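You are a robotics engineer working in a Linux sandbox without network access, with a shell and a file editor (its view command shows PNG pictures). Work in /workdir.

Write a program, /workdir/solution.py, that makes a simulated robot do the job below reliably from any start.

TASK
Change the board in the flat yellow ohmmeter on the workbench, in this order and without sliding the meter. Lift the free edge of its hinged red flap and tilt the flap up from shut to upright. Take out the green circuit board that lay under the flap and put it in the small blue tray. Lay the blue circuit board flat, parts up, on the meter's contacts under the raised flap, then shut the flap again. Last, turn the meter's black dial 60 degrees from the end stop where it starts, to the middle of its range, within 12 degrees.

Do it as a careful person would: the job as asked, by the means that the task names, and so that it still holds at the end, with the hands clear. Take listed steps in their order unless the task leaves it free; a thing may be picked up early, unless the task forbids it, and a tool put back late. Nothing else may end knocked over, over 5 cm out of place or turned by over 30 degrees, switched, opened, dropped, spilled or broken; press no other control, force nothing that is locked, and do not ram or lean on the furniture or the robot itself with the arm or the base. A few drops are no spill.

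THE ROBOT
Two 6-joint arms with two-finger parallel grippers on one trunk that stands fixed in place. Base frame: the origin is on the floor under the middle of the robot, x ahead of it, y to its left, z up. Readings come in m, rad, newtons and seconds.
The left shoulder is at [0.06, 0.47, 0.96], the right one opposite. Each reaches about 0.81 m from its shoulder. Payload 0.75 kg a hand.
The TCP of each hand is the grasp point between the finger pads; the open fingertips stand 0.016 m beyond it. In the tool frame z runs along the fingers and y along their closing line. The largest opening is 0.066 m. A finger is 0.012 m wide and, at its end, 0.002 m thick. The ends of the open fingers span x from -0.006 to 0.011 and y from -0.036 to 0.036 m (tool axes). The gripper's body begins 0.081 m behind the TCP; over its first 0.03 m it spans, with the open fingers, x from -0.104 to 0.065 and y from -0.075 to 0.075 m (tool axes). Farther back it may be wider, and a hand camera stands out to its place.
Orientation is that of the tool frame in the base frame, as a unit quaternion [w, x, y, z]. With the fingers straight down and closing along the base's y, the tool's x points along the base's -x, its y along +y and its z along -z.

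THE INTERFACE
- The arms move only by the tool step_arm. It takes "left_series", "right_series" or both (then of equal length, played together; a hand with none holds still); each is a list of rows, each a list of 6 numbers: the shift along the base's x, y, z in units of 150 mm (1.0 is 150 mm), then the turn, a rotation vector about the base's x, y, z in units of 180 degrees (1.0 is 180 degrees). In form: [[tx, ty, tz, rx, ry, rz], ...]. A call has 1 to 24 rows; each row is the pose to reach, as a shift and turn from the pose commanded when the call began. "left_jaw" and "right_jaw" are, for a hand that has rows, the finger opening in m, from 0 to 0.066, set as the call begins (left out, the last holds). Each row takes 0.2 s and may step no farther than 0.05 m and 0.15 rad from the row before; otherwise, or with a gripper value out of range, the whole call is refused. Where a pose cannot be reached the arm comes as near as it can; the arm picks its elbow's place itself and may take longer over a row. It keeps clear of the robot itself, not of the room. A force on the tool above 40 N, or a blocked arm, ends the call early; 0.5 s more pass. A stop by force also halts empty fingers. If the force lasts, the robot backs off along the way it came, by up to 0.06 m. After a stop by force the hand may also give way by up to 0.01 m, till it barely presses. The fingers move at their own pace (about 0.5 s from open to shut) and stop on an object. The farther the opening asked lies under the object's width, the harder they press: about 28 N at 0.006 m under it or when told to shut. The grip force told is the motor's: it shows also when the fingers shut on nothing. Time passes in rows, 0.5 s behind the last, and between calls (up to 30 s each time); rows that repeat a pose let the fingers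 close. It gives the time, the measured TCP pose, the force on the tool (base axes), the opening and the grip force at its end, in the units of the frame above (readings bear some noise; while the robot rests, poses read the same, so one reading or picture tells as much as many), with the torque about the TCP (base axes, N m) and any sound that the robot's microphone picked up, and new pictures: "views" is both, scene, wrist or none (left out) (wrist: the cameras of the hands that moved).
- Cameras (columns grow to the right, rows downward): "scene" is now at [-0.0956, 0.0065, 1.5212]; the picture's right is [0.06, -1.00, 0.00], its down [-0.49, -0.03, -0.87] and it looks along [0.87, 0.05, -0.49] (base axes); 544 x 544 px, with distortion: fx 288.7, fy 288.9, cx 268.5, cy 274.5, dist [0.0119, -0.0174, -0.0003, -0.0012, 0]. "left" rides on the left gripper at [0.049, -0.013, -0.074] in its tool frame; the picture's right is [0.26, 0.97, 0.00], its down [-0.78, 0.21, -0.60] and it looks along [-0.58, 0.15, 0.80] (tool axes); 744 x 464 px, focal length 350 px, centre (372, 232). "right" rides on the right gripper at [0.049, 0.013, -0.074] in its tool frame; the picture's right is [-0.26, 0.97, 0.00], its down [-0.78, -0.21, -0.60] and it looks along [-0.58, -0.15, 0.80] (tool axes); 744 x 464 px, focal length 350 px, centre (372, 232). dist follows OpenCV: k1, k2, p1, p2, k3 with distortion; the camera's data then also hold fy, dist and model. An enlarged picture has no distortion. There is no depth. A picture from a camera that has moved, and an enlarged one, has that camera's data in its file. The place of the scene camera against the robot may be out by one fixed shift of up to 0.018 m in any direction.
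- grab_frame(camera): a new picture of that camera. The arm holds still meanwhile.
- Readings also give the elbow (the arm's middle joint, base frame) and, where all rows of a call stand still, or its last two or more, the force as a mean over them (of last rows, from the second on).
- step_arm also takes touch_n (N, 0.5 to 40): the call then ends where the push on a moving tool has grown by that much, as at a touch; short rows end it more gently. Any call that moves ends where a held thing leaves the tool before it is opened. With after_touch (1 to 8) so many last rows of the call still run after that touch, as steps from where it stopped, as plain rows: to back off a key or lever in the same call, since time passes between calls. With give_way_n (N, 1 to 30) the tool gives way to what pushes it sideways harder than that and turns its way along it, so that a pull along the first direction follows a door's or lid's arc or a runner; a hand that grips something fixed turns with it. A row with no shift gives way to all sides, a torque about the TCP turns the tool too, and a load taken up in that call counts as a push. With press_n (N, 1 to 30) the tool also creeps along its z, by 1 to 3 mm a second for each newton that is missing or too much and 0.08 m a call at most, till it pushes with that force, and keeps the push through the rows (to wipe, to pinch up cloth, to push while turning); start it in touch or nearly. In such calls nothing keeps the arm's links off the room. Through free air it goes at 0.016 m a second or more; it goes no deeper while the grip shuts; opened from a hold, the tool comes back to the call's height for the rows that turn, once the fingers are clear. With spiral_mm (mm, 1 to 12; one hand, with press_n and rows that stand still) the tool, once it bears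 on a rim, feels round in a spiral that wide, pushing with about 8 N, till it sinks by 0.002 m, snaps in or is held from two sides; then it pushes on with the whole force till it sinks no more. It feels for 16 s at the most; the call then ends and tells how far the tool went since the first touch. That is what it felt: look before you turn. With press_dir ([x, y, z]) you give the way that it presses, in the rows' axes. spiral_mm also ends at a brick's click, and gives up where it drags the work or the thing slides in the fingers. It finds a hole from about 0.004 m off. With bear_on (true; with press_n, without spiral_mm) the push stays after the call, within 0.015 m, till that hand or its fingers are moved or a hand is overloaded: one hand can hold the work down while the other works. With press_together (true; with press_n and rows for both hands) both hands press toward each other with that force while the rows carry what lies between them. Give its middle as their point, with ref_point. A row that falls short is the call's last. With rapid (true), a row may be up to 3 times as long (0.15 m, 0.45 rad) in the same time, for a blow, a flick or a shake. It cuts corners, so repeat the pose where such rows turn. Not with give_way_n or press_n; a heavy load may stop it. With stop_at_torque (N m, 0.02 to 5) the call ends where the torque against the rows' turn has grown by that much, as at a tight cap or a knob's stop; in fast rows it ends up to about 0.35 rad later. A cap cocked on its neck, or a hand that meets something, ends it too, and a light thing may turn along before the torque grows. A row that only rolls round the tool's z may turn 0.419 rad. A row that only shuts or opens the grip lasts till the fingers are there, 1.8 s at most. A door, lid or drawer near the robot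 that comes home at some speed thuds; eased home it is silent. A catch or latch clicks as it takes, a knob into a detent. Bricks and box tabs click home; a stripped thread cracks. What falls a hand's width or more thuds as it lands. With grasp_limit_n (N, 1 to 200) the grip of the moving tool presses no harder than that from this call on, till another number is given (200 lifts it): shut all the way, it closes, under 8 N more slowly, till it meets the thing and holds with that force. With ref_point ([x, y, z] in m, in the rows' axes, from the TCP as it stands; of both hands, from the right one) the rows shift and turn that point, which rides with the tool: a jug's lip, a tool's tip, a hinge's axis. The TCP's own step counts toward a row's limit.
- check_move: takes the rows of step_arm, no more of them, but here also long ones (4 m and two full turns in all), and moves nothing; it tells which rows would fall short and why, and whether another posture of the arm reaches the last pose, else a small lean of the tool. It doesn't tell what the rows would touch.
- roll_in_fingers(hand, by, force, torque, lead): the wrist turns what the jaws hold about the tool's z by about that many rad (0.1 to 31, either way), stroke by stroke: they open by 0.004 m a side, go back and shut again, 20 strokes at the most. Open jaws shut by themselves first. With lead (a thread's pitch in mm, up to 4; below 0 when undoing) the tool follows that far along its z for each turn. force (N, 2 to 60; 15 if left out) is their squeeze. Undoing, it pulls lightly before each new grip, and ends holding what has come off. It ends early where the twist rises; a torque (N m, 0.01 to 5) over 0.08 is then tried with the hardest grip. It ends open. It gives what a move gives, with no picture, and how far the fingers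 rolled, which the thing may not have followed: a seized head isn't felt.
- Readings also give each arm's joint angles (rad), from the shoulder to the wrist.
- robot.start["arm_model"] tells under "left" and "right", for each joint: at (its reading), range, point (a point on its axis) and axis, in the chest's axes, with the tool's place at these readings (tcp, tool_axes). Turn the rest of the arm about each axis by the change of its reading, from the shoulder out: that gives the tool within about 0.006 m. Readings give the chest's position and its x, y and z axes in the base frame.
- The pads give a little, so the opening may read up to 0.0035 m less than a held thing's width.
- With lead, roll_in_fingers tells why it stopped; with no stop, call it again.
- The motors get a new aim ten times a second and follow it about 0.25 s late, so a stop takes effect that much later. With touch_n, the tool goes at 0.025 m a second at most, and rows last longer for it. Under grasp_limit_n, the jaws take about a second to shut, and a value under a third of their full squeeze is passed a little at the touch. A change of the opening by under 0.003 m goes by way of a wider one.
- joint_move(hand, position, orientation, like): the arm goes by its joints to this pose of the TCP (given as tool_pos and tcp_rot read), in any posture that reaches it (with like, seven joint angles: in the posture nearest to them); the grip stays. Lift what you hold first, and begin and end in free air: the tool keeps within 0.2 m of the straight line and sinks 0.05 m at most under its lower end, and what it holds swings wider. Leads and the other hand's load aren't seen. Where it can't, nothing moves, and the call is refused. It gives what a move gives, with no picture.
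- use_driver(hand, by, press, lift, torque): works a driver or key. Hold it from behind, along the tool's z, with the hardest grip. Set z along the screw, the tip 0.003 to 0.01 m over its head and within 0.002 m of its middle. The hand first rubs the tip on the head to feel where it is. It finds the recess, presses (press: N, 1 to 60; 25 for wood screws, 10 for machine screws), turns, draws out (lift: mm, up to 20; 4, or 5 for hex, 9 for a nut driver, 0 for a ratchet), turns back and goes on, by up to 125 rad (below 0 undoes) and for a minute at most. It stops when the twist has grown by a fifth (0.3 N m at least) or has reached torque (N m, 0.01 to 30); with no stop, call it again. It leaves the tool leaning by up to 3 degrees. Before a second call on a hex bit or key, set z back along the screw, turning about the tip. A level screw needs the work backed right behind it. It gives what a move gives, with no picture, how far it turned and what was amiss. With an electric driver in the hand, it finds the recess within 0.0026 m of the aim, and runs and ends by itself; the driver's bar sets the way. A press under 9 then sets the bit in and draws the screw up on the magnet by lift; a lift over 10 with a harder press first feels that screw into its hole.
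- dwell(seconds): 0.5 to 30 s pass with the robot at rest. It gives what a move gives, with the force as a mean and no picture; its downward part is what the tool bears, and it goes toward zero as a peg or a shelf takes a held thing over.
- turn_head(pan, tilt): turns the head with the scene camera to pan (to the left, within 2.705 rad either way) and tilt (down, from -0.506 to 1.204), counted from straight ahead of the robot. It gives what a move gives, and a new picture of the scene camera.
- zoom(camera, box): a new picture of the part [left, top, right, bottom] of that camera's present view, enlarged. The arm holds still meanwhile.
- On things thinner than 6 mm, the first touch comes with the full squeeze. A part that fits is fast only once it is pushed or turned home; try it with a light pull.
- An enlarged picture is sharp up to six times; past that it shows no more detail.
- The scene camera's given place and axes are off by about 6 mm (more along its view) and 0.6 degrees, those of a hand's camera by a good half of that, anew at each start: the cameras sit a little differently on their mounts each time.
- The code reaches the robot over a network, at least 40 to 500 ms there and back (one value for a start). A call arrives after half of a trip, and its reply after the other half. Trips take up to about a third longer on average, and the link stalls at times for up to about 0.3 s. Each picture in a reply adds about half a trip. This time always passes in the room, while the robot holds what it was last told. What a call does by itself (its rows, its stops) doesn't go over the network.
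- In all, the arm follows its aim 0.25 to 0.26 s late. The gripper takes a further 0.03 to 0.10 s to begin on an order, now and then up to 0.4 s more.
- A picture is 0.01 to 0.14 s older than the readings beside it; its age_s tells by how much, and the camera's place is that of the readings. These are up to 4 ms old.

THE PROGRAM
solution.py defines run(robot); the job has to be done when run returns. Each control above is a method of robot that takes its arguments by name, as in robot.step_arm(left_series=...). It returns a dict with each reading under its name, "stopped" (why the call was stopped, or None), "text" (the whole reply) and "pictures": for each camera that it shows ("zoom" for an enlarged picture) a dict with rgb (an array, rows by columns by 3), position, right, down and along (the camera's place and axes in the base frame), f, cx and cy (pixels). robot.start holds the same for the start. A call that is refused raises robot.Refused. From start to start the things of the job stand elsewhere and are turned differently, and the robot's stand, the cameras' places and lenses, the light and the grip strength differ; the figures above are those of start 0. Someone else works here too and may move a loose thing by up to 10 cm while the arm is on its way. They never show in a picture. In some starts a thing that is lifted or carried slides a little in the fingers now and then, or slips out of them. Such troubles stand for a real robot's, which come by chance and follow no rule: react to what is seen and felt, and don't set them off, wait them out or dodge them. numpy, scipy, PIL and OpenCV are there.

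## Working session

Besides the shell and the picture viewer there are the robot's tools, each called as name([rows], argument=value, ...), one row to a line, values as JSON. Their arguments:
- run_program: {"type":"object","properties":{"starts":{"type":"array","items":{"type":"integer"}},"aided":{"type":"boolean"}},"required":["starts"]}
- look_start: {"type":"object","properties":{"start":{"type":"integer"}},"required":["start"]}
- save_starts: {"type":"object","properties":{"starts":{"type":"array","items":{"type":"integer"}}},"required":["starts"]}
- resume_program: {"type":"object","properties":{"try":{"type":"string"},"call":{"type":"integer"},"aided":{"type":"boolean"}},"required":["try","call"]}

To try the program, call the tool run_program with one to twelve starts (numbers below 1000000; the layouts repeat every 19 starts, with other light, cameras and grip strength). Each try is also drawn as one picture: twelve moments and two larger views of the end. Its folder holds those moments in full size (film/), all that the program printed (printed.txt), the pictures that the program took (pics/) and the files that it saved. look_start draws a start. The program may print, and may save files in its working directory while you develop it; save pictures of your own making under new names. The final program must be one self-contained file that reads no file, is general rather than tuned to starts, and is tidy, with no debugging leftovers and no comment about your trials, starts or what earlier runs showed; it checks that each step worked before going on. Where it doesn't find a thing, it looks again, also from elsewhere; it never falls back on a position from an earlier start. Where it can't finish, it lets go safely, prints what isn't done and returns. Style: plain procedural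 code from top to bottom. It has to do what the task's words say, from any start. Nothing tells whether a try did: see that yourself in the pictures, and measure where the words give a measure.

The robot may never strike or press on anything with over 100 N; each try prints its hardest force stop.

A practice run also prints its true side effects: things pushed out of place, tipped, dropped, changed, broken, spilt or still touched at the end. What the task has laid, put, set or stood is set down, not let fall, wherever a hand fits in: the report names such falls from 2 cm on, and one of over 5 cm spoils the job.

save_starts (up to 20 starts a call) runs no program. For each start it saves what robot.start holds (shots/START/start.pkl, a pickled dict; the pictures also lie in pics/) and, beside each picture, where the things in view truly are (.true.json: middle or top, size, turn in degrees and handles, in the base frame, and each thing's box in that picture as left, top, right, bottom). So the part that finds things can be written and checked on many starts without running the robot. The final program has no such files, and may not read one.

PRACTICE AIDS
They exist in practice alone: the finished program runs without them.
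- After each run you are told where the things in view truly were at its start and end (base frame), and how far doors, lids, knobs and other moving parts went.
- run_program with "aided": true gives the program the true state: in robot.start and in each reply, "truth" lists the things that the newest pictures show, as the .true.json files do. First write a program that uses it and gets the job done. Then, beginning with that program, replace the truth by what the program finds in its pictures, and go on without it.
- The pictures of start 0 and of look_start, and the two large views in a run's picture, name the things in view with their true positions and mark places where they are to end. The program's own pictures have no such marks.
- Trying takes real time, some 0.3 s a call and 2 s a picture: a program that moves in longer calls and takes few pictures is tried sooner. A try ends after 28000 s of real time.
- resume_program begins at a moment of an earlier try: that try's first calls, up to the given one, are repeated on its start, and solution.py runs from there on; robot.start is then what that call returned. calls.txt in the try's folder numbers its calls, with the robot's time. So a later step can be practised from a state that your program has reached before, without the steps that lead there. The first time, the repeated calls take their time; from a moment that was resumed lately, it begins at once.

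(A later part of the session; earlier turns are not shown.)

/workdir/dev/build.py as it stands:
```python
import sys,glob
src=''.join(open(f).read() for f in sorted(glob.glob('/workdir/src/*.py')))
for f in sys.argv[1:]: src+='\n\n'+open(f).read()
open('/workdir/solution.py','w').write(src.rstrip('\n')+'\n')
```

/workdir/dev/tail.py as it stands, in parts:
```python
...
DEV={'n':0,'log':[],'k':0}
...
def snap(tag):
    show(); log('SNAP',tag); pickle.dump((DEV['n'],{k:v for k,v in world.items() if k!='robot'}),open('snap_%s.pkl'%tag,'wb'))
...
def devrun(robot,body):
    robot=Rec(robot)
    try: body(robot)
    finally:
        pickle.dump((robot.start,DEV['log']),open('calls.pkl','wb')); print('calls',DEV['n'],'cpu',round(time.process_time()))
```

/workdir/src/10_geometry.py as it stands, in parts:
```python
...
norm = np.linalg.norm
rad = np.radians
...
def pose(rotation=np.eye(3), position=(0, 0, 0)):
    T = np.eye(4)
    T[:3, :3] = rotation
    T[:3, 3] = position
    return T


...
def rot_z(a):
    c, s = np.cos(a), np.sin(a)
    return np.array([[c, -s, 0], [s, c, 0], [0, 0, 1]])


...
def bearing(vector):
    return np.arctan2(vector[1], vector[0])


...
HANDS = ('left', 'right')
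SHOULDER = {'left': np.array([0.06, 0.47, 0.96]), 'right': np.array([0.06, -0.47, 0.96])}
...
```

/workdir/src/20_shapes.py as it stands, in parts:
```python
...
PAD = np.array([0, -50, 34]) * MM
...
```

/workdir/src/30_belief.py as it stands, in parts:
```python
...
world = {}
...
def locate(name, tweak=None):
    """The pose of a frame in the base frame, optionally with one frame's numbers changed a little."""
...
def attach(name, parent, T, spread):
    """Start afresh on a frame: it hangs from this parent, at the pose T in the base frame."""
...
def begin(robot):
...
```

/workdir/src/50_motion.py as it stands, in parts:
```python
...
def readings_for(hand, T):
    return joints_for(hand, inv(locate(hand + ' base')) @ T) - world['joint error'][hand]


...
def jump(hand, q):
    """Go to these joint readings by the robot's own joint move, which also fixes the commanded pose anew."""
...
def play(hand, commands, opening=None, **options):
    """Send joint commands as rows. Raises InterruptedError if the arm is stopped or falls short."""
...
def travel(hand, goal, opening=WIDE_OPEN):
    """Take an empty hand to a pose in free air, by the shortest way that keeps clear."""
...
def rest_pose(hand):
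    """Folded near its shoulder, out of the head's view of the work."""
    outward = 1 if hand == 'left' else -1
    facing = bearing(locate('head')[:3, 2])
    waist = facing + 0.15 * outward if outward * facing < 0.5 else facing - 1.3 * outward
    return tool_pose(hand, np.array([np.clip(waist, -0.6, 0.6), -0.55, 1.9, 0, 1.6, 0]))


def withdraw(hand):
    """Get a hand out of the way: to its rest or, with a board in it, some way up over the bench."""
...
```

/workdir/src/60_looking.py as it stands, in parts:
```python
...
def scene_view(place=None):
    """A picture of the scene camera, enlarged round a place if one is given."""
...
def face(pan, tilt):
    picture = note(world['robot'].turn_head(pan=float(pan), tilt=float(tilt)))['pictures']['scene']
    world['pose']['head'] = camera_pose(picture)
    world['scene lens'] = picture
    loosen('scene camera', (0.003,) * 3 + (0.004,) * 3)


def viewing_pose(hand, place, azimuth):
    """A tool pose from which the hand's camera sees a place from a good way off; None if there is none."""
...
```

View /tmp/a.png

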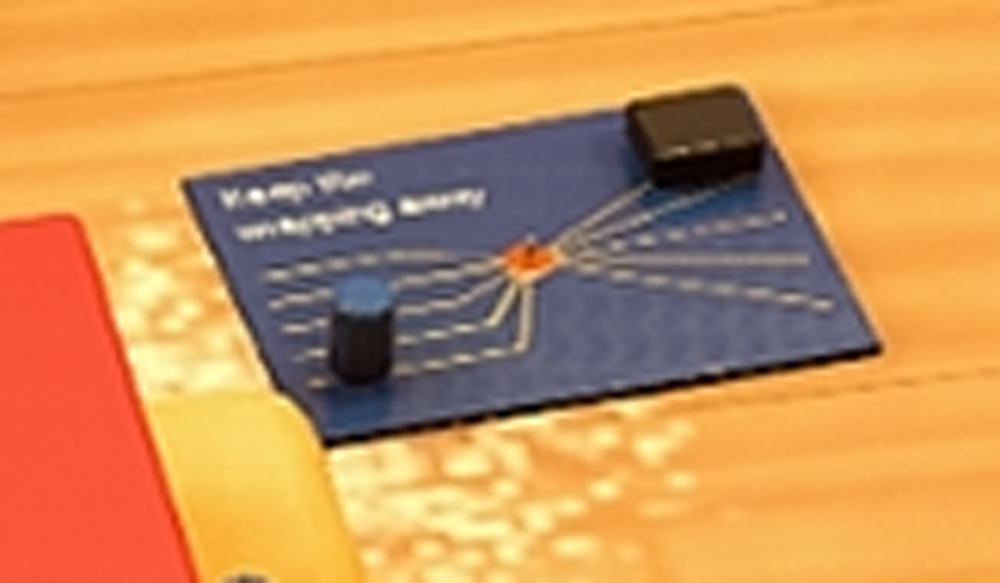

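```bash
cd /workdir && cat > dev/collect.py <<'E'
def body(robot):
    begin(robot)
    start=world['reply']
    face(start['head pan, tilt'][0],0.75)
    for hand in HANDS: jump(hand,readings_for(hand,rest_pose(hand)))
    scene_view()
    T={}
    for t in world['reply'].get('truth') or DEV['log'][-1][2]['truth']:
        pass
    for k,a,o in DEV['log']:
        for t in o.get('truth',[]):
            n=t['name']
            if 'centre' not in t: continue
            if n=='circuit board': n='green' if t['centre'][2]>0.83 else 'blue'
            T[n]=t
    attach('meter','bench',pose(rot_z(rad(T['ohmmeter']['yaw']+90)),[*T['ohmmeter']['centre'][:2],0.8]),(0.002,)*6)
    attach('green','meter',locate('meter')@pose(rot_z(-np.pi/2),PAD),(0.002,)*6)
    attach('tray','bench',pose(rot_z(rad(T['parts tray']['yaw'])),[*T['parts tray']['centre'][:2],0.8]),(0.002,)*6)
    attach('blue','bench',pose(rot_z(rad(T['blue']['yaw']+180)),[*T['blue']['centre'][:2],0.8]),(0.002,)*6)
    to_meter=locate('meter')[:3,3]-locate('head')[:3,3]
    face(bearing(to_meter),np.arctan2(-to_meter[2],norm(to_meter[:2])))
    snap('truth')
    for n in('meter','tray','blue'): scene_view(locate(n)[:3,3])
    if abs(locate('meter')[1,3])<0.3:
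        place=locate('meter')[:3,3]*0.5+locate('blue')[:3,3]*0.5
        V=viewing_pose('right',place,bearing(place-SHOULDER['right']))
        if V is not None: travel('right',V); play('right',[world['command']['right']],views='wrist'); snap('right'); withdraw('right')
        place=locate('meter')[:3,3]*0.3+locate('tray')[:3,3]*0.7
        V=viewing_pose('left',place,bearing(place-SHOULDER['left']))
        if V is not None: travel('left',V); play('left',[world['command']['left']],views='wrist'); snap('left')
def run(robot): devrun(robot,body)
E
sed -i '/for t in world\[.reply.\].get/,+1d' dev/collect.py; python3 dev/build.py dev/tail.py dev/collect.py; cat shots/19/pics/000_scene.true.json | head -c 900
```

```text
{"time_s": 0.0, "things": [{"name": "ohmmeter clamp", "centre": [0.6, -0.088, 0.871], "handles": [[0.558, -0.088, 0.88]], "moves": "turns", "axis": [0.0, 1.0, 0.0], "pivot": [0.656, -0.088, 0.87], "now": -0.0, "shut_open": [0.0, 100.0], "box": [320, 255, 329, 277]}, {"name": "circuit board", "centre": [0.608, -0.088, 0.84], "size": [0.07, 0.05, 0.013], "yaw": 90.0, "tilt": 0, "foot_top_z": [0.834, 0.847], "box": [312, 267, 334, 280]}, {"name": "parts tray", "centre": [0.661, 0.14, 0.812], "size": [0.11, 0.1, 0.025], "yaw": -165.0, "tilt": 0, "foot_top_z": [0.8, 0.825], "box": [244, 255, 270, 274]}, {"name": "circuit board", "centre": [0.69, -0.218, 0.806], "size": [0.07, 0.05, 0.013], "yaw": 134.0, "tilt": 0, "foot_top_z": [0.8, 0.813], "box": [346, 264, 358, 276]}, {"name": "ohmmeter range dial", "centre": [0.586, 0.007, 0.846], "handles": [[0.586, 0.007, 0.849]], "moves": "turns", "axi
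```

run_program(starts=[40,41,42,43,44,45,46,47,48,49,50,51], aided=true)

```text
start 40: the program ran to its end; ended at 23 s after 13 calls; force stops 0; side effects: none; picture: runs/013_start40/film.png
truly, at the start (base frame, m): ohmmeter clamp middle [0.6, -0.063, 0.871], turned to -0.0 degrees (shut 0.0, open 100.0); circuit board middle [0.608, -0.063, 0.84], turned 90.0 degrees; parts tray middle [0.664, 0.188, 0.812], turned -152.0 degrees; circuit board middle [0.696, -0.166, 0.806], turned -24.0 degrees; ohmmeter contacts top [0.608, -0.063, 0.834], turned -90.0 degrees; ohmmeter range dial middle [0.586, 0.032, 0.846], turned to -0.0 degrees (shut 0.0, open 120.0); hand brush middle [0.615, -0.68, 0.839], turned 93.0 degrees; ohmmeter middle [0.608, -0.013, 0.833], turned -90.0 degrees
truly, at the end (base frame, m): ohmmeter clamp middle [0.6, -0.063, 0.871], turned to -0.0 degrees (shut 0.0, open 100.0); circuit board middle [0.608, -0.063, 0.84], turned 90.0 degrees; parts tray middle [0.664, 0.188, 0.812], turned -152.0 degrees; circuit board middle [0.696, -0.166, 0.806], turned -24.0 degrees; ohmmeter range dial middle [0.586, 0.032, 0.846], turned to -0.0 degrees (shut 0.0, open 120.0); ohmmeter middle [0.608, -0.013, 0.833], turned -90.0 degrees; printed bracket middle [0.67, 0.35, 0.819], turned 130.0 degrees; pillar drill chuck guard middle [0.826, 0.026, 0.966], turned to 0.0 degrees (shut 0.0, open 120.0); pillar drill chuck middle [0.87, 0.03, 0.957], turned to 0.0 degrees (shut 0.0, open 360.0); printed bracket middle [0.67, 0.45, 0.819], turned 100.0 degrees; pillar drill quill middle [0.87, 0.03, 1.038], slid to -0.0 (shut 0.0, open 0.06); workshop bench second drawer middle [0.744, 0.39, 0.698], slid to 0.0 (shut 0.0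, open 0.33); disc sander disc middle [0.882, 0.38, 0.9], turned to -0.0 degrees (shut 0.0, open 360.0); battery middle [0.59, -0.233, 0.807], turned -180.0 degrees; pillar drill feed lever middle [0.882, -0.023, 1.15], turned to -0.0 degrees (shut 0.0, open 90.0); solder wire dispenser middle [0.848, -0.2, 0.806], turned -90.0 degrees
truly, parts that move: ohmmeter clamp turns from 0 (shut) to 100 (open) degrees: -0 at the start, -0 to -0 on the way, -0 at the end; ohmmeter range dial turns from 0 (shut) to 120 (open) degrees: -0 at the start, -0 to -0 on the way, -0 at the end; pillar drill chuck guard turns from 0 (shut) to 120 (open) degrees: 0 at the start, 0 to 0 on the way, 0 at the end; pillar drill chuck turns from 0 (shut) to 360 (open) degrees: 0 at the start, 0 to 0 on the way, 0 at the end; pillar drill quill slides from 0 (shut) to 60 (open) mm: -0 at the start, -0 to -0 on the way, -0 at the end; soldering station temperature dial turns from 0 (shut) to 180 (open) degrees: 0 at the start, 0 to 0 on the way, 0 at the end; pillar drill feed lever turns from 0 (shut) to 90 (open) degrees: -0 at the start, -0 to -0 on the way, -0 at the end; workshop bench third drawer slides from 0 (shut) to 330 (open) mm: 0 at the start, 0 to 0 on the way, 0 at the end
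calls 13 cpu 1

start 41: the program ran to its end; ended at 27 s after 13 calls; force stops 0; side effects: none; picture: runs/013_start41/film.png
truly, at the start (base frame, m): ohmmeter clamp middle [0.6, -0.135, 0.871], turned to -0.0 degrees (shut 0.0, open 100.0); circuit board middle [0.608, -0.135, 0.84], turned 90.0 degrees; parts tray middle [0.624, 0.131, 0.812], turned 136.0 degrees; circuit board middle [0.725, -0.237, 0.806], turned 168.0 degrees; ohmmeter range dial middle [0.586, -0.04, 0.846], turned to -0.0 degrees (shut 0.0, open 120.0); battery middle [0.59, -0.305, 0.807], turned 180.0 degrees; ohmmeter middle [0.608, -0.085, 0.833], turned -90.0 degrees
truly, at the end (base frame, m): ohmmeter clamp middle [0.6, -0.135, 0.871], turned to -0.0 degrees (shut 0.0, open 100.0); circuit board middle [0.608, -0.135, 0.84], turned 90.0 degrees; parts tray middle [0.624, 0.131, 0.812], turned 136.0 degrees; circuit board middle [0.725, -0.237, 0.806], turned 168.0 degrees; ohmmeter range dial middle [0.586, -0.04, 0.846], turned to -0.0 degrees (shut 0.0, open 120.0); printed bracket middle [0.67, 0.25, 0.819], turned 130.0 degrees; ohmmeter middle [0.608, -0.085, 0.833], turned -90.0 degrees; printed bracket middle [0.67, 0.35, 0.819], turned 100.0 degrees; pillar drill chuck guard middle [0.827, -0.074, 0.966], turned to 0.0 degrees (shut 0.0, open 120.0); disc sander switch middle [0.875, 0.202, 0.86], turned to -0.0 degrees (shut 0.0, open 50.0); workshop bench second drawer middle [0.745, 0.29, 0.698], slid to 0.0 (shut 0.0, open 0.33); pillar drill chuck middle [0.87, -0.07, 0.957], turned to 0.0 degrees (shut 0.0, open 360.0); disc sander disc middle [0.882, 0.28, 0.9], turned to -0.0 degrees (shut 0.0, open 360.0); pillar drill quill middle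 [0.87, -0.07, 1.038], slid to -0.0 (shut 0.0, open 0.06); sanding sponge middle [0.65, 0.48, 0.813]; battery middle [0.59, -0.305, 0.807], turned 180.0 degrees
truly, parts that move: ohmmeter clamp turns from 0 (shut) to 100 (open) degrees: -0 at the start, -0 to -0 on the way, -0 at the end; ohmmeter range dial turns from 0 (shut) to 120 (open) degrees: -0 at the start, -0 to -0 on the way, -0 at the end; pillar drill chuck guard turns from 0 (shut) to 120 (open) degrees: 0 at the start, 0 to 0 on the way, 0 at the end; pillar drill chuck turns from 0 (shut) to 360 (open) degrees: 0 at the start, 0 to 0 on the way, 0 at the end; pillar drill quill slides from 0 (shut) to 60 (open) mm: -0 at the start, -0 to -0 on the way, -0 at the end; pillar drill feed lever turns from 0 (shut) to 90 (open) degrees: -0 at the start, -0 to -0 on the way, -0 at the end; soldering station temperature dial turns from 0 (shut) to 180 (open) degrees: 0 at the start, 0 to 0 on the way, 0 at the end; workshop bench third drawer slides from 0 (shut) to 330 (open) mm: 0 at the start, 0 to 0 on the way, 0 at the end
calls 13 cpu 1

start 42: the program ran to its end; ended at 27 s after 13 calls; force stops 0; side effects: none; picture: runs/013_start42/film.png
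truly, at the start (base frame, m): ohmmeter clamp middle [0.6, -0.04, 0.871], turned to -0.0 degrees (shut 0.0, open 100.0); circuit board middle [0.608, -0.04, 0.84], turned 90.0 degrees; parts tray middle [0.686, 0.218, 0.812], turned 162.0 degrees; circuit board middle [0.7, -0.15, 0.806], turned 83.0 degrees; ohmmeter range dial middle [0.586, 0.055, 0.846], turned to -0.0 degrees (shut 0.0, open 120.0); battery middle [0.59, -0.21, 0.807], turned -180.0 degrees; ohmmeter middle [0.608, 0.01, 0.833], turned -90.0 degrees
truly, at the end (base frame, m): ohmmeter clamp middle [0.6, -0.04, 0.871], turned to -0.0 degrees (shut 0.0, open 100.0); circuit board middle [0.608, -0.04, 0.84], turned 90.0 degrees; parts tray middle [0.686, 0.218, 0.812], turned 162.0 degrees; circuit board middle [0.7, -0.15, 0.806], turned 83.0 degrees; ohmmeter range dial middle [0.586, 0.055, 0.846], turned to -0.0 degrees (shut 0.0, open 120.0); ohmmeter middle [0.608, 0.01, 0.833], turned -90.0 degrees; pillar drill chuck guard middle [0.826, 0.176, 0.966], turned to 0.0 degrees (shut 0.0, open 120.0); pillar drill chuck middle [0.87, 0.18, 0.957], turned to 0.0 degrees (shut 0.0, open 360.0); pillar drill quill middle [0.87, 0.18, 1.038], slid to -0.0 (shut 0.0, open 0.06); printed bracket middle [0.67, 0.5, 0.819], turned 130.0 degrees; solder wire dispenser middle [0.848, -0.05, 0.806], turned -90.0 degrees; pillar drill feed lever middle [0.882, 0.127, 1.15], turned to -0.0 degrees (shut 0.0, open 90.0); battery middle [0.59, -0.21, 0.807], turned -180.0 degrees; hand brush middle [0.615, -0.53, 0.839], turned 93.0 degrees; workshop bench second drawer middle [0.744, 0.54, 0.698], slid to 0.0 (shut 0.0, open 0.33); disc sander disc middle [0.882, 0.53, 0.9], turned to -0.0 degrees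 (shut 0.0, open 360.0)
truly, parts that move: ohmmeter clamp turns from 0 (shut) to 100 (open) degrees: -0 at the start, -0 to -0 on the way, -0 at the end; ohmmeter range dial turns from 0 (shut) to 120 (open) degrees: -0 at the start, -0 to -0 on the way, -0 at the end; workshop bench third drawer slides from 0 (shut) to 330 (open) mm: 0 at the start, 0 to 0 on the way, 0 at the end; soldering station temperature dial turns from 0 (shut) to 180 (open) degrees: 0 at the start, 0 to 0 on the way, 0 at the end; soldering station switch turns from 0 (shut) to 50 (open) degrees: -0 at the start, -0 to -0 on the way, -0 at the end; pillar drill chuck guard turns from 0 (shut) to 120 (open) degrees: 0 at the start, 0 to 0 on the way, 0 at the end; pillar drill chuck turns from 0 (shut) to 360 (open) degrees: 0 at the start, 0 to 0 on the way, 0 at the end; pillar drill quill slides from 0 (shut) to 60 (open) mm: -0 at the start, -0 to -0 on the way, -0 at the end
calls 13 cpu 1

start 43: the program ran to its end; ended at 24 s after 13 calls; force stops 0; side effects: none; picture: runs/013_start43/film.png
truly, at the start (base frame, m): ohmmeter clamp middle [0.6, -0.074, 0.871], turned to -0.0 degrees (shut 0.0, open 100.0); circuit board middle [0.608, -0.074, 0.84], turned 90.0 degrees; parts tray middle [0.646, 0.19, 0.812], turned -76.0 degrees; circuit board middle [0.698, -0.229, 0.806], turned 12.0 degrees; ohmmeter contacts top [0.608, -0.074, 0.834], turned -90.0 degrees; ohmmeter range dial middle [0.586, 0.021, 0.846], turned to -0.0 degrees (shut 0.0, open 120.0); battery middle [0.59, -0.244, 0.807], turned -180.0 degrees; ohmmeter middle [0.608, -0.024, 0.833], turned -90.0 degrees
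truly, at the end (base frame, m): ohmmeter clamp middle [0.6, -0.074, 0.871], turned to -0.0 degrees (shut 0.0, open 100.0); circuit board middle [0.608, -0.074, 0.84], turned 90.0 degrees; parts tray middle [0.646, 0.19, 0.812], turned -76.0 degrees; circuit board middle [0.698, -0.229, 0.806], turned 12.0 degrees; ohmmeter range dial middle [0.586, 0.021, 0.846], turned to -0.0 degrees (shut 0.0, open 120.0); ohmmeter middle [0.608, -0.024, 0.833], turned -90.0 degrees; printed bracket middle [0.67, 0.35, 0.819], turned 130.0 degrees; pillar drill chuck guard middle [0.826, 0.026, 0.966], turned to 0.0 degrees (shut 0.0, open 120.0); pillar drill chuck middle [0.87, 0.03, 0.957], turned to 0.0 degrees (shut 0.0, open 360.0); printed bracket middle [0.67, 0.45, 0.819], turned 100.0 degrees; disc sander switch middle [0.875, 0.302, 0.86], turned to -0.0 degrees (shut 0.0, open 50.0); pillar drill quill middle [0.87, 0.03, 1.038], slid to -0.0 (shut 0.0, open 0.06); workshop bench second drawer middle [0.744, 0.39, 0.698], slid to 0.0 (shut 0.0, open 0.33); disc sander disc middle [0.882, 0.38, 0.9], turned to -0.0 degrees (shut 0.0, open 360.0); battery middle [0.59, -0.244, 0.807], turned -180.0 degrees; pillar drill feed lever middle [0.882, -0.023, 1.15], turned to -0.0 degrees (shut 0.0, open 90.0)
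truly, parts that move: ohmmeter clamp turns from 0 (shut) to 100 (open) degrees: -0 at the start, -0 to -0 on the way, -0 at the end; ohmmeter range dial turns from 0 (shut) to 120 (open) degrees: -0 at the start, -0 to -0 on the way, -0 at the end; pillar drill chuck guard turns from 0 (shut) to 120 (open) degrees: 0 at the start, 0 to 0 on the way, 0 at the end; pillar drill chuck turns from 0 (shut) to 360 (open) degrees: 0 at the start, 0 to 0 on the way, 0 at the end; soldering station temperature dial turns from 0 (shut) to 180 (open) degrees: 0 at the start, 0 to 0 on the way, 0 at the end; workshop bench third drawer slides from 0 (shut) to 330 (open) mm: 0 at the start, 0 to 0 on the way, 0 at the end; pillar drill quill slides from 0 (shut) to 60 (open) mm: -0 at the start, -0 to -0 on the way, -0 at the end; soldering station switch turns from 0 (shut) to 50 (open) degrees: -0 at the start, -0 to -0 on the way, -0 at the end
calls 13 cpu 1

start 44: the program ran to its end; ended at 28 s after 13 calls; force stops 0; side effects: none; picture: runs/013_start44/film.png
truly, at the start (base frame, m): ohmmeter clamp middle [0.6, -0.111, 0.871], turned to -0.0 degrees (shut 0.0, open 100.0); circuit board middle [0.608, -0.111, 0.84], turned 90.0 degrees; parts tray middle [0.659, 0.231, 0.812], turned 52.0 degrees; circuit board middle [0.686, -0.233, 0.806], turned -115.0 degrees; ohmmeter range dial middle [0.586, -0.016, 0.846], turned to -0.0 degrees (shut 0.0, open 120.0); battery middle [0.59, -0.281, 0.807], turned 180.0 degrees; ohmmeter middle [0.608, -0.061, 0.833], turned -90.0 degrees
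truly, at the end (base frame, m): ohmmeter clamp middle [0.6, -0.111, 0.871], turned to -0.0 degrees (shut 0.0, open 100.0); circuit board middle [0.608, -0.111, 0.84], turned 90.0 degrees; parts tray middle [0.659, 0.231, 0.812], turned 52.0 degrees; circuit board middle [0.686, -0.233, 0.806], turned -115.0 degrees; ohmmeter range dial middle [0.586, -0.016, 0.846], turned to -0.0 degrees (shut 0.0, open 120.0); printed bracket middle [0.67, 0.35, 0.819], turned 130.0 degrees; ohmmeter middle [0.608, -0.061, 0.833], turned -90.0 degrees; pillar drill chuck guard middle [0.827, 0.026, 0.966], turned to 0.0 degrees (shut 0.0, open 120.0); printed bracket middle [0.67, 0.45, 0.819], turned 100.0 degrees; pillar drill chuck middle [0.87, 0.03, 0.957], turned to 0.0 degrees (shut 0.0, open 360.0); disc sander switch middle [0.875, 0.302, 0.86], turned to -0.0 degrees (shut 0.0, open 50.0); pillar drill quill middle [0.87, 0.03, 1.038], slid to -0.0 (shut 0.0, open 0.06); workshop bench second drawer middle [0.745, 0.39, 0.698], slid to 0.0 (shut 0.0, open 0.33); disc sander disc middle [0.882, 0.38, 0.9], turned to -0.0 degrees (shut 0.0, open 360.0); pillar drill feed lever middle [0.882, -0.023, 1.15], turned to -0.0 degrees (shut 0.0, open 90.0); sanding sponge middle [0.65, 0.58, 0.813]
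truly, parts that move: ohmmeter clamp turns from 0 (shut) to 100 (open) degrees: -0 at the start, -0 to -0 on the way, -0 at the end; ohmmeter range dial turns from 0 (shut) to 120 (open) degrees: -0 at the start, -0 to -0 on the way, -0 at the end; pillar drill chuck guard turns from 0 (shut) to 120 (open) degrees: 0 at the start, 0 to 0 on the way, 0 at the end; soldering station temperature dial turns from 0 (shut) to 180 (open) degrees: 0 at the start, 0 to 0 on the way, 0 at the end; workshop bench third drawer slides from 0 (shut) to 330 (open) mm: 0 at the start, 0 to 0 on the way, 0 at the end; pillar drill chuck turns from 0 (shut) to 360 (open) degrees: 0 at the start, 0 to 0 on the way, 0 at the end; pillar drill quill slides from 0 (shut) to 60 (open) mm: -0 at the start, -0 to -0 on the way, -0 at the end; soldering station switch turns from 0 (shut) to 50 (open) degrees: -0 at the start, -0 to -0 on the way, -0 at the end
calls 13 cpu 1

start 45: the program ran to its end; ended at 23 s after 13 calls; force stops 0; side effects: none; picture: runs/013_start45/film.png
truly, at the start (base frame, m): ohmmeter clamp middle [0.6, -0.045, 0.871], turned to -0.0 degrees (shut 0.0, open 100.0); circuit board middle [0.608, -0.045, 0.84], turned 90.0 degrees; parts tray middle [0.588, 0.208, 0.812], turned 90.0 degrees; circuit board middle [0.579, -0.165, 0.806], turned 3.0 degrees; ohmmeter range dial middle [0.586, 0.05, 0.846], turned to -0.0 degrees (shut 0.0, open 120.0); ohmmeter middle [0.608, 0.005, 0.833], turned -90.0 degrees
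truly, at the end (base frame, m): ohmmeter clamp middle [0.6, -0.045, 0.871], turned to -0.0 degrees (shut 0.0, open 100.0); circuit board middle [0.608, -0.045, 0.84], turned 90.0 degrees; parts tray middle [0.588, 0.208, 0.812], turned 90.0 degrees; circuit board middle [0.579, -0.165, 0.806], turned 3.0 degrees; ohmmeter range dial middle [0.586, 0.05, 0.846], turned to -0.0 degrees (shut 0.0, open 120.0); ohmmeter middle [0.608, 0.005, 0.833], turned -90.0 degrees; printed bracket middle [0.67, 0.35, 0.819], turned 130.0 degrees; pillar drill chuck guard middle [0.827, 0.026, 0.966], turned to 0.0 degrees (shut 0.0, open 120.0); printed bracket middle [0.67, 0.45, 0.819], turned 100.0 degrees; pillar drill chuck middle [0.87, 0.03, 0.957], turned to 0.0 degrees (shut 0.0, open 360.0); pillar drill quill middle [0.87, 0.03, 1.038], slid to -0.0 (shut 0.0, open 0.06); workshop bench second drawer middle [0.745, 0.39, 0.698], slid to 0.0 (shut 0.0, open 0.33); disc sander disc middle [0.882, 0.38, 0.9], turned to -0.0 degrees (shut 0.0, open 360.0); battery middle [0.59, -0.215, 0.807], turned 180.0 degrees; pillar drill feed lever middle [0.882, -0.023, 1.15], turned to -0.0 degrees (shut 0.0, open 90.0)
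truly, parts that move: ohmmeter clamp turns from 0 (shut) to 100 (open) degrees: -0 at the start, -0 to -0 on the way, -0 at the end; ohmmeter range dial turns from 0 (shut) to 120 (open) degrees: -0 at the start, -0 to -0 on the way, -0 at the end; pillar drill chuck guard turns from 0 (shut) to 120 (open) degrees: 0 at the start, 0 to 0 on the way, 0 at the end; pillar drill quill slides from 0 (shut) to 60 (open) mm: -0 at the start, -0 to -0 on the way, -0 at the end; pillar drill chuck turns from 0 (shut) to 360 (open) degrees: 0 at the start, 0 to 0 on the way, 0 at the end; pillar drill feed lever turns from 0 (shut) to 90 (open) degrees: -0 at the start, -0 to -0 on the way, -0 at the end; soldering station temperature dial turns from 0 (shut) to 180 (open) degrees: 0 at the start, 0 to 0 on the way, 0 at the end; disc sander switch turns from 0 (shut) to 50 (open) degrees: -0 at the start, -0 to -0 on the way, -0 at the end
calls 13 cpu 1

start 46: the program crashed; ended at 5 s after 4 calls; force stops 0; side effects: none; picture: runs/013_start46/film.png
truly, at the start (base frame, m): ohmmeter clamp middle [0.637, -0.16, 0.871], turned to -0.0 degrees (shut 0.0, open 100.0); circuit board middle [0.645, -0.16, 0.84], turned 90.0 degrees; parts tray middle [0.614, 0.212, 0.812], turned 24.0 degrees; circuit board middle [0.592, -0.279, 0.806], turned 173.0 degrees; ohmmeter range dial middle [0.623, -0.065, 0.846], turned to -0.0 degrees (shut 0.0, open 120.0); hand brush middle [0.615, -0.68, 0.839], turned 93.0 degrees
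truly, at the end (base frame, m): ohmmeter clamp middle [0.637, -0.16, 0.871], turned to -0.0 degrees (shut 0.0, open 100.0); circuit board middle [0.645, -0.16, 0.84], turned 90.0 degrees; parts tray middle [0.614, 0.212, 0.812], turned 24.0 degrees; circuit board middle [0.592, -0.279, 0.806], turned 173.0 degrees; ohmmeter range dial middle [0.623, -0.065, 0.846], turned to -0.0 degrees (shut 0.0, open 120.0); hand brush middle [0.615, -0.68, 0.839], turned 93.0 degrees
truly, parts that move: ohmmeter clamp turns from 0 (shut) to 100 (open) degrees: -0 at the start, -0 to -0 on the way, -0 at the end; ohmmeter range dial turns from 0 (shut) to 120 (open) degrees: -0 at the start, -0 to -0 on the way, -0 at the end
calls 4 cpu 1
Traceback (most recent call last):
  File "solution.py", line 1667, in run
    def run(robot): devrun(robot,body)
                    ~~~~~~^^^^^^^^^^^^
  File "solution.py", line 1634, in devrun
    try: body(robot)
         ~~~~^^^^^^^
  File "solution.py", line 1652, in body
    attach('meter','bench',pose(rot_z(rad(T['ohmmeter']['yaw']+90)),[*T['ohmmeter']['centre'][:2],0.8]),(0.002,)*6)
                                          ~^^^^^^^^^^^^
KeyError: 'ohmmeter'

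start 47: the program ran to its end; ended at 22 s after 13 calls; force stops 0; side effects: none; picture: runs/013_start47/film.png
truly, at the start (base frame, m): ohmmeter clamp middle [0.6, -0.142, 0.871], turned to -0.0 degrees (shut 0.0, open 100.0); circuit board middle [0.608, -0.142, 0.84], turned 90.0 degrees; parts tray middle [0.6, 0.095, 0.812], turned -171.0 degrees; circuit board middle [0.61, -0.243, 0.806], turned 118.0 degrees; ohmmeter range dial middle [0.586, -0.047, 0.846], turned to -0.0 degrees (shut 0.0, open 120.0); ohmmeter middle [0.608, -0.092, 0.833], turned -90.0 degrees; battery middle [0.59, -0.312, 0.807], turned -180.0 degrees
truly, at the end (base frame, m): ohmmeter clamp middle [0.6, -0.142, 0.871], turned to -0.0 degrees (shut 0.0, open 100.0); circuit board middle [0.608, -0.142, 0.84], turned 90.0 degrees; parts tray middle [0.6, 0.095, 0.812], turned -171.0 degrees; circuit board middle [0.61, -0.243, 0.806], turned 118.0 degrees; ohmmeter range dial middle [0.586, -0.047, 0.846], turned to -0.0 degrees (shut 0.0, open 120.0); ohmmeter middle [0.608, -0.092, 0.833], turned -90.0 degrees; pillar drill chuck guard middle [0.826, 0.076, 0.966], turned to 0.0 degrees (shut 0.0, open 120.0); pillar drill chuck middle [0.87, 0.08, 0.957], turned to 0.0 degrees (shut 0.0, open 360.0); pillar drill quill middle [0.87, 0.08, 1.038], slid to -0.0 (shut 0.0, open 0.06); solder wire dispenser middle [0.848, -0.15, 0.806], turned -90.0 degrees; battery middle [0.59, -0.312, 0.807], turned -180.0 degrees; pillar drill feed lever middle [0.882, 0.027, 1.15], turned to -0.0 degrees (shut 0.0, open 90.0); hand brush middle [0.615, -0.63, 0.839], turned 93.0 degrees
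truly, parts that move: ohmmeter clamp turns from 0 (shut) to 100 (open) degrees: -0 at the start, -0 to -0 on the way, -0 at the end; ohmmeter range dial turns from 0 (shut) to 120 (open) degrees: -0 at the start, -0 to -0 on the way, -0 at the end; workshop bench third drawer slides from 0 (shut) to 330 (open) mm: 0 at the start, 0 to 0 on the way, 0 at the end; soldering station temperature dial turns from 0 (shut) to 180 (open) degrees: 0 at the start, 0 to 0 on the way, 0 at the end; pillar drill chuck guard turns from 0 (shut) to 120 (open) degrees: 0 at the start, 0 to 0 on the way, 0 at the end; soldering station switch turns from 0 (shut) to 50 (open) degrees: -0 at the start, -0 to -0 on the way, -0 at the end; pillar drill chuck turns from 0 (shut) to 360 (open) degrees: 0 at the start, 0 to 0 on the way, 0 at the end; pillar drill quill slides from 0 (shut) to 60 (open) mm: -0 at the start, -0 to -0 on the way, -0 at the end
calls 13 cpu 1

start 48: the program ran to its end; ended at 22 s after 13 calls; force stops 0; side effects: none; picture: runs/013_start48/film.png
truly, at the start (base frame, m): ohmmeter clamp middle [0.6, -0.105, 0.871], turned to -0.0 degrees (shut 0.0, open 100.0); circuit board middle [0.608, -0.105, 0.84], turned 90.0 degrees; parts tray middle [0.641, 0.141, 0.812], turned -93.0 degrees; circuit board middle [0.664, -0.273, 0.806], turned 104.0 degrees; ohmmeter range dial middle [0.586, -0.01, 0.846], turned to -0.0 degrees (shut 0.0, open 120.0); battery middle [0.59, -0.275, 0.807], turned 180.0 degrees; ohmmeter middle [0.608, -0.055, 0.833], turned -90.0 degrees
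truly, at the end (base frame, m): ohmmeter clamp middle [0.6, -0.105, 0.871], turned to -0.0 degrees (shut 0.0, open 100.0); circuit board middle [0.608, -0.105, 0.84], turned 90.0 degrees; parts tray middle [0.641, 0.141, 0.812], turned -93.0 degrees; circuit board middle [0.664, -0.273, 0.806], turned 104.0 degrees; ohmmeter range dial middle [0.586, -0.01, 0.846], turned to -0.0 degrees (shut 0.0, open 120.0); ohmmeter middle [0.608, -0.055, 0.833], turned -90.0 degrees; pillar drill chuck guard middle [0.827, 0.026, 0.966], turned to 0.0 degrees (shut 0.0, open 120.0); printed bracket middle [0.67, 0.35, 0.819], turned 130.0 degrees; pillar drill chuck middle [0.87, 0.03, 0.957], turned to 0.0 degrees (shut 0.0, open 360.0); pillar drill quill middle [0.87, 0.03, 1.038], slid to -0.0 (shut 0.0, open 0.06); printed bracket middle [0.67, 0.45, 0.819], turned 100.0 degrees; workshop bench second drawer middle [0.745, 0.39, 0.698], slid to 0.0 (shut 0.0, open 0.33); battery middle [0.59, -0.275, 0.807], turned 180.0 degrees; disc sander disc middle [0.882, 0.38, 0.9], turned to -0.0 degrees (shut 0.0, open 360.0); pillar drill feed lever middle [0.882, -0.023, 1.15], turned to -0.0 degrees (shut 0.0, open 90.0); solder wire dispenser middle [0.848, -0.2, 0.806], turned -90.0 degrees
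truly, parts that move: ohmmeter clamp turns from 0 (shut) to 100 (open) degrees: -0 at the start, -0 to -0 on the way, -0 at the end; ohmmeter range dial turns from 0 (shut) to 120 (open) degrees: -0 at the start, -0 to -0 on the way, -0 at the end; pillar drill chuck guard turns from 0 (shut) to 120 (open) degrees: 0 at the start, 0 to 0 on the way, 0 at the end; pillar drill chuck turns from 0 (shut) to 360 (open) degrees: 0 at the start, 0 to 0 on the way, 0 at the end; soldering station temperature dial turns from 0 (shut) to 180 (open) degrees: 0 at the start, 0 to 0 on the way, 0 at the end; pillar drill quill slides from 0 (shut) to 60 (open) mm: -0 at the start, -0 to -0 on the way, -0 at the end; workshop bench third drawer slides from 0 (shut) to 330 (open) mm: 0 at the start, 0 to 0 on the way, 0 at the end; soldering station switch turns from 0 (shut) to 50 (open) degrees: -0 at the start, -0 to -0 on the way, -0 at the end
calls 13 cpu 1

start 49: the program ran to its end; ended at 24 s after 13 calls; force stops 0; side effects: none; picture: runs/013_start49/film.png
truly, at the start (base frame, m): ohmmeter clamp middle [0.6, -0.105, 0.871], turned to -0.0 degrees (shut 0.0, open 100.0); circuit board middle [0.608, -0.105, 0.84], turned 90.0 degrees; parts tray middle [0.604, 0.2, 0.812], turned 59.0 degrees; circuit board middle [0.675, -0.249, 0.806], turned 108.0 degrees; ohmmeter range dial middle [0.586, -0.01, 0.846], turned to -0.0 degrees (shut 0.0, open 120.0); battery middle [0.59, -0.275, 0.807], turned 180.0 degrees; ohmmeter middle [0.608, -0.055, 0.833], turned -90.0 degrees
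truly, at the end (base frame, m): ohmmeter clamp middle [0.6, -0.105, 0.871], turned to -0.0 degrees (shut 0.0, open 100.0); circuit board middle [0.608, -0.105, 0.84], turned 90.0 degrees; parts tray middle [0.604, 0.2, 0.812], turned 59.0 degrees; circuit board middle [0.675, -0.249, 0.806], turned 108.0 degrees; ohmmeter range dial middle [0.586, -0.01, 0.846], turned to -0.0 degrees (shut 0.0, open 120.0); ohmmeter middle [0.608, -0.055, 0.833], turned -90.0 degrees; printed bracket middle [0.67, 0.35, 0.819], turned 130.0 degrees; pillar drill chuck guard middle [0.827, 0.026, 0.966], turned to 0.0 degrees (shut 0.0, open 120.0); pillar drill chuck middle [0.87, 0.03, 0.957], turned to 0.0 degrees (shut 0.0, open 360.0); pillar drill quill middle [0.87, 0.03, 1.038], slid to -0.0 (shut 0.0, open 0.06); printed bracket middle [0.67, 0.45, 0.819], turned 100.0 degrees; workshop bench second drawer middle [0.745, 0.39, 0.698], slid to 0.0 (shut 0.0, open 0.33); disc sander disc middle [0.882, 0.38, 0.9], turned to -0.0 degrees (shut 0.0, open 360.0); pillar drill feed lever middle [0.882, -0.023, 1.15], turned to -0.0 degrees (shut 0.0, open 90.0); battery middle [0.59, -0.275, 0.807], turned 180.0 degrees; solder wire dispenser middle [0.848, -0.2, 0.806], turned -90.0 degrees
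truly, parts that move: ohmmeter clamp turns from 0 (shut) to 100 (open) degrees: -0 at the start, -0 to -0 on the way, -0 at the end; ohmmeter range dial turns from 0 (shut) to 120 (open) degrees: -0 at the start, -0 to -0 on the way, -0 at the end; pillar drill chuck guard turns from 0 (shut) to 120 (open) degrees: 0 at the start, 0 to 0 on the way, 0 at the end; pillar drill chuck turns from 0 (shut) to 360 (open) degrees: 0 at the start, 0 to 0 on the way, 0 at the end; pillar drill quill slides from 0 (shut) to 60 (open) mm: -0 at the start, -0 to -0 on the way, -0 at the end; soldering station temperature dial turns from 0 (shut) to 180 (open) degrees: 0 at the start, 0 to 0 on the way, 0 at the end; pillar drill feed lever turns from 0 (shut) to 90 (open) degrees: -0 at the start, -0 to -0 on the way, -0 at the end; workshop bench third drawer slides from 0 (shut) to 330 (open) mm: 0 at the start, 0 to 0 on the way, 0 at the end
calls 13 cpu 1

start 50: the program ran to its end; ended at 26 s after 13 calls; force stops 0; side effects: none; picture: runs/013_start50/film.png
truly, at the start (base frame, m): ohmmeter clamp middle [0.627, -0.16, 0.871], turned to -0.0 degrees (shut 0.0, open 100.0); circuit board middle [0.635, -0.16, 0.84], turned 90.0 degrees; parts tray middle [0.612, 0.22, 0.812], turned -177.0 degrees; circuit board middle [0.696, -0.276, 0.806], turned 103.0 degrees; ohmmeter range dial middle [0.613, -0.065, 0.846], turned to -0.0 degrees (shut 0.0, open 120.0); battery middle [0.617, -0.33, 0.807], turned 180.0 degrees; ohmmeter middle [0.635, -0.11, 0.833], turned -90.0 degrees
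truly, at the end (base frame, m): ohmmeter clamp middle [0.627, -0.16, 0.871], turned to -0.0 degrees (shut 0.0, open 100.0); circuit board middle [0.635, -0.16, 0.84], turned 90.0 degrees; parts tray middle [0.612, 0.22, 0.812], turned -177.0 degrees; circuit board middle [0.696, -0.276, 0.806], turned 103.0 degrees; ohmmeter range dial middle [0.613, -0.065, 0.846], turned to -0.0 degrees (shut 0.0, open 120.0); printed bracket middle [0.67, 0.35, 0.819], turned 130.0 degrees; ohmmeter middle [0.635, -0.11, 0.833], turned -90.0 degrees; pillar drill chuck guard middle [0.827, 0.026, 0.966], turned to 0.0 degrees (shut 0.0, open 120.0); pillar drill chuck middle [0.87, 0.03, 0.957], turned to 0.0 degrees (shut 0.0, open 360.0); printed bracket middle [0.67, 0.45, 0.819], turned 100.0 degrees; disc sander switch middle [0.875, 0.302, 0.86], turned to -0.0 degrees (shut 0.0, open 50.0); pillar drill quill middle [0.87, 0.03, 1.038], slid to -0.0 (shut 0.0, open 0.06); workshop bench second drawer middle [0.745, 0.39, 0.698], slid to 0.0 (shut 0.0, open 0.33); disc sander disc middle [0.882, 0.38, 0.9], turned to -0.0 degrees (shut 0.0, open 360.0); pillar drill feed lever middle [0.882, -0.023, 1.15], turned to -0.0 degrees (shut 0.0, open 90.0); sanding sponge middle [0.65, 0.58, 0.813]
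truly, parts that move: ohmmeter clamp turns from 0 (shut) to 100 (open) degrees: -0 at the start, -0 to -0 on the way, -0 at the end; ohmmeter range dial turns from 0 (shut) to 120 (open) degrees: -0 at the start, -0 to -0 on the way, -0 at the end; pillar drill chuck guard turns from 0 (shut) to 120 (open) degrees: 0 at the start, 0 to 0 on the way, 0 at the end; soldering station temperature dial turns from 0 (shut) to 180 (open) degrees: 0 at the start, 0 to 0 on the way, 0 at the end; pillar drill quill slides from 0 (shut) to 60 (open) mm: -0 at the start, -0 to -0 on the way, -0 at the end; pillar drill chuck turns from 0 (shut) to 360 (open) degrees: 0 at the start, 0 to 0 on the way, 0 at the end; workshop bench third drawer slides from 0 (shut) to 330 (open) mm: 0 at the start, 0 to 0 on the way, 0 at the end; soldering station switch turns from 0 (shut) to 50 (open) degrees: -0 at the start, -0 to -0 on the way, -0 at the end
calls 13 cpu 1

start 51: the program crashed; ended at 6 s after 4 calls; force stops 0; side effects: none; picture: runs/013_start51/film.png
truly, at the start (base frame, m): ohmmeter clamp middle [0.631, -0.16, 0.871], turned to -0.0 degrees (shut 0.0, open 100.0); circuit board middle [0.639, -0.16, 0.84], turned 90.0 degrees; parts tray middle [0.615, 0.114, 0.812], turned 173.0 degrees; circuit board middle [0.635, -0.271, 0.806], turned 1.0 degrees; ohmmeter range dial middle [0.617, -0.065, 0.846], turned to -0.0 degrees (shut 0.0, open 120.0)
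truly, at the end (base frame, m): ohmmeter clamp middle [0.631, -0.16, 0.871], turned to -0.0 degrees (shut 0.0, open 100.0); circuit board middle [0.639, -0.16, 0.84], turned 90.0 degrees; parts tray middle [0.615, 0.114, 0.812], turned 173.0 degrees; circuit board middle [0.635, -0.271, 0.806], turned 1.0 degrees; ohmmeter range dial middle [0.617, -0.065, 0.846], turned to -0.0 degrees (shut 0.0, open 120.0)
truly, parts that move: ohmmeter clamp turns from 0 (shut) to 100 (open) degrees: -0 at the start, -0 to -0 on the way, -0 at the end; ohmmeter range dial turns from 0 (shut) to 120 (open) degrees: -0 at the start, -0 to -0 on the way, -0 at the end
calls 4 cpu 1
Traceback (most recent call last):
  File "solution.py", line 1667, in run
    def run(robot): devrun(robot,body)
                    ~~~~~~^^^^^^^^^^^^
  File "solution.py", line 1634, in devrun
    try: body(robot)
         ~~~~^^^^^^^
  File "solution.py", line 1652, in body
    attach('meter','bench',pose(rot_z(rad(T['ohmmeter']['yaw']+90)),[*T['ohmmeter']['centre'][:2],0.8]),(0.002,)*6)
                                          ~^^^^^^^^^^^^
KeyError: 'ohmmeter'
```

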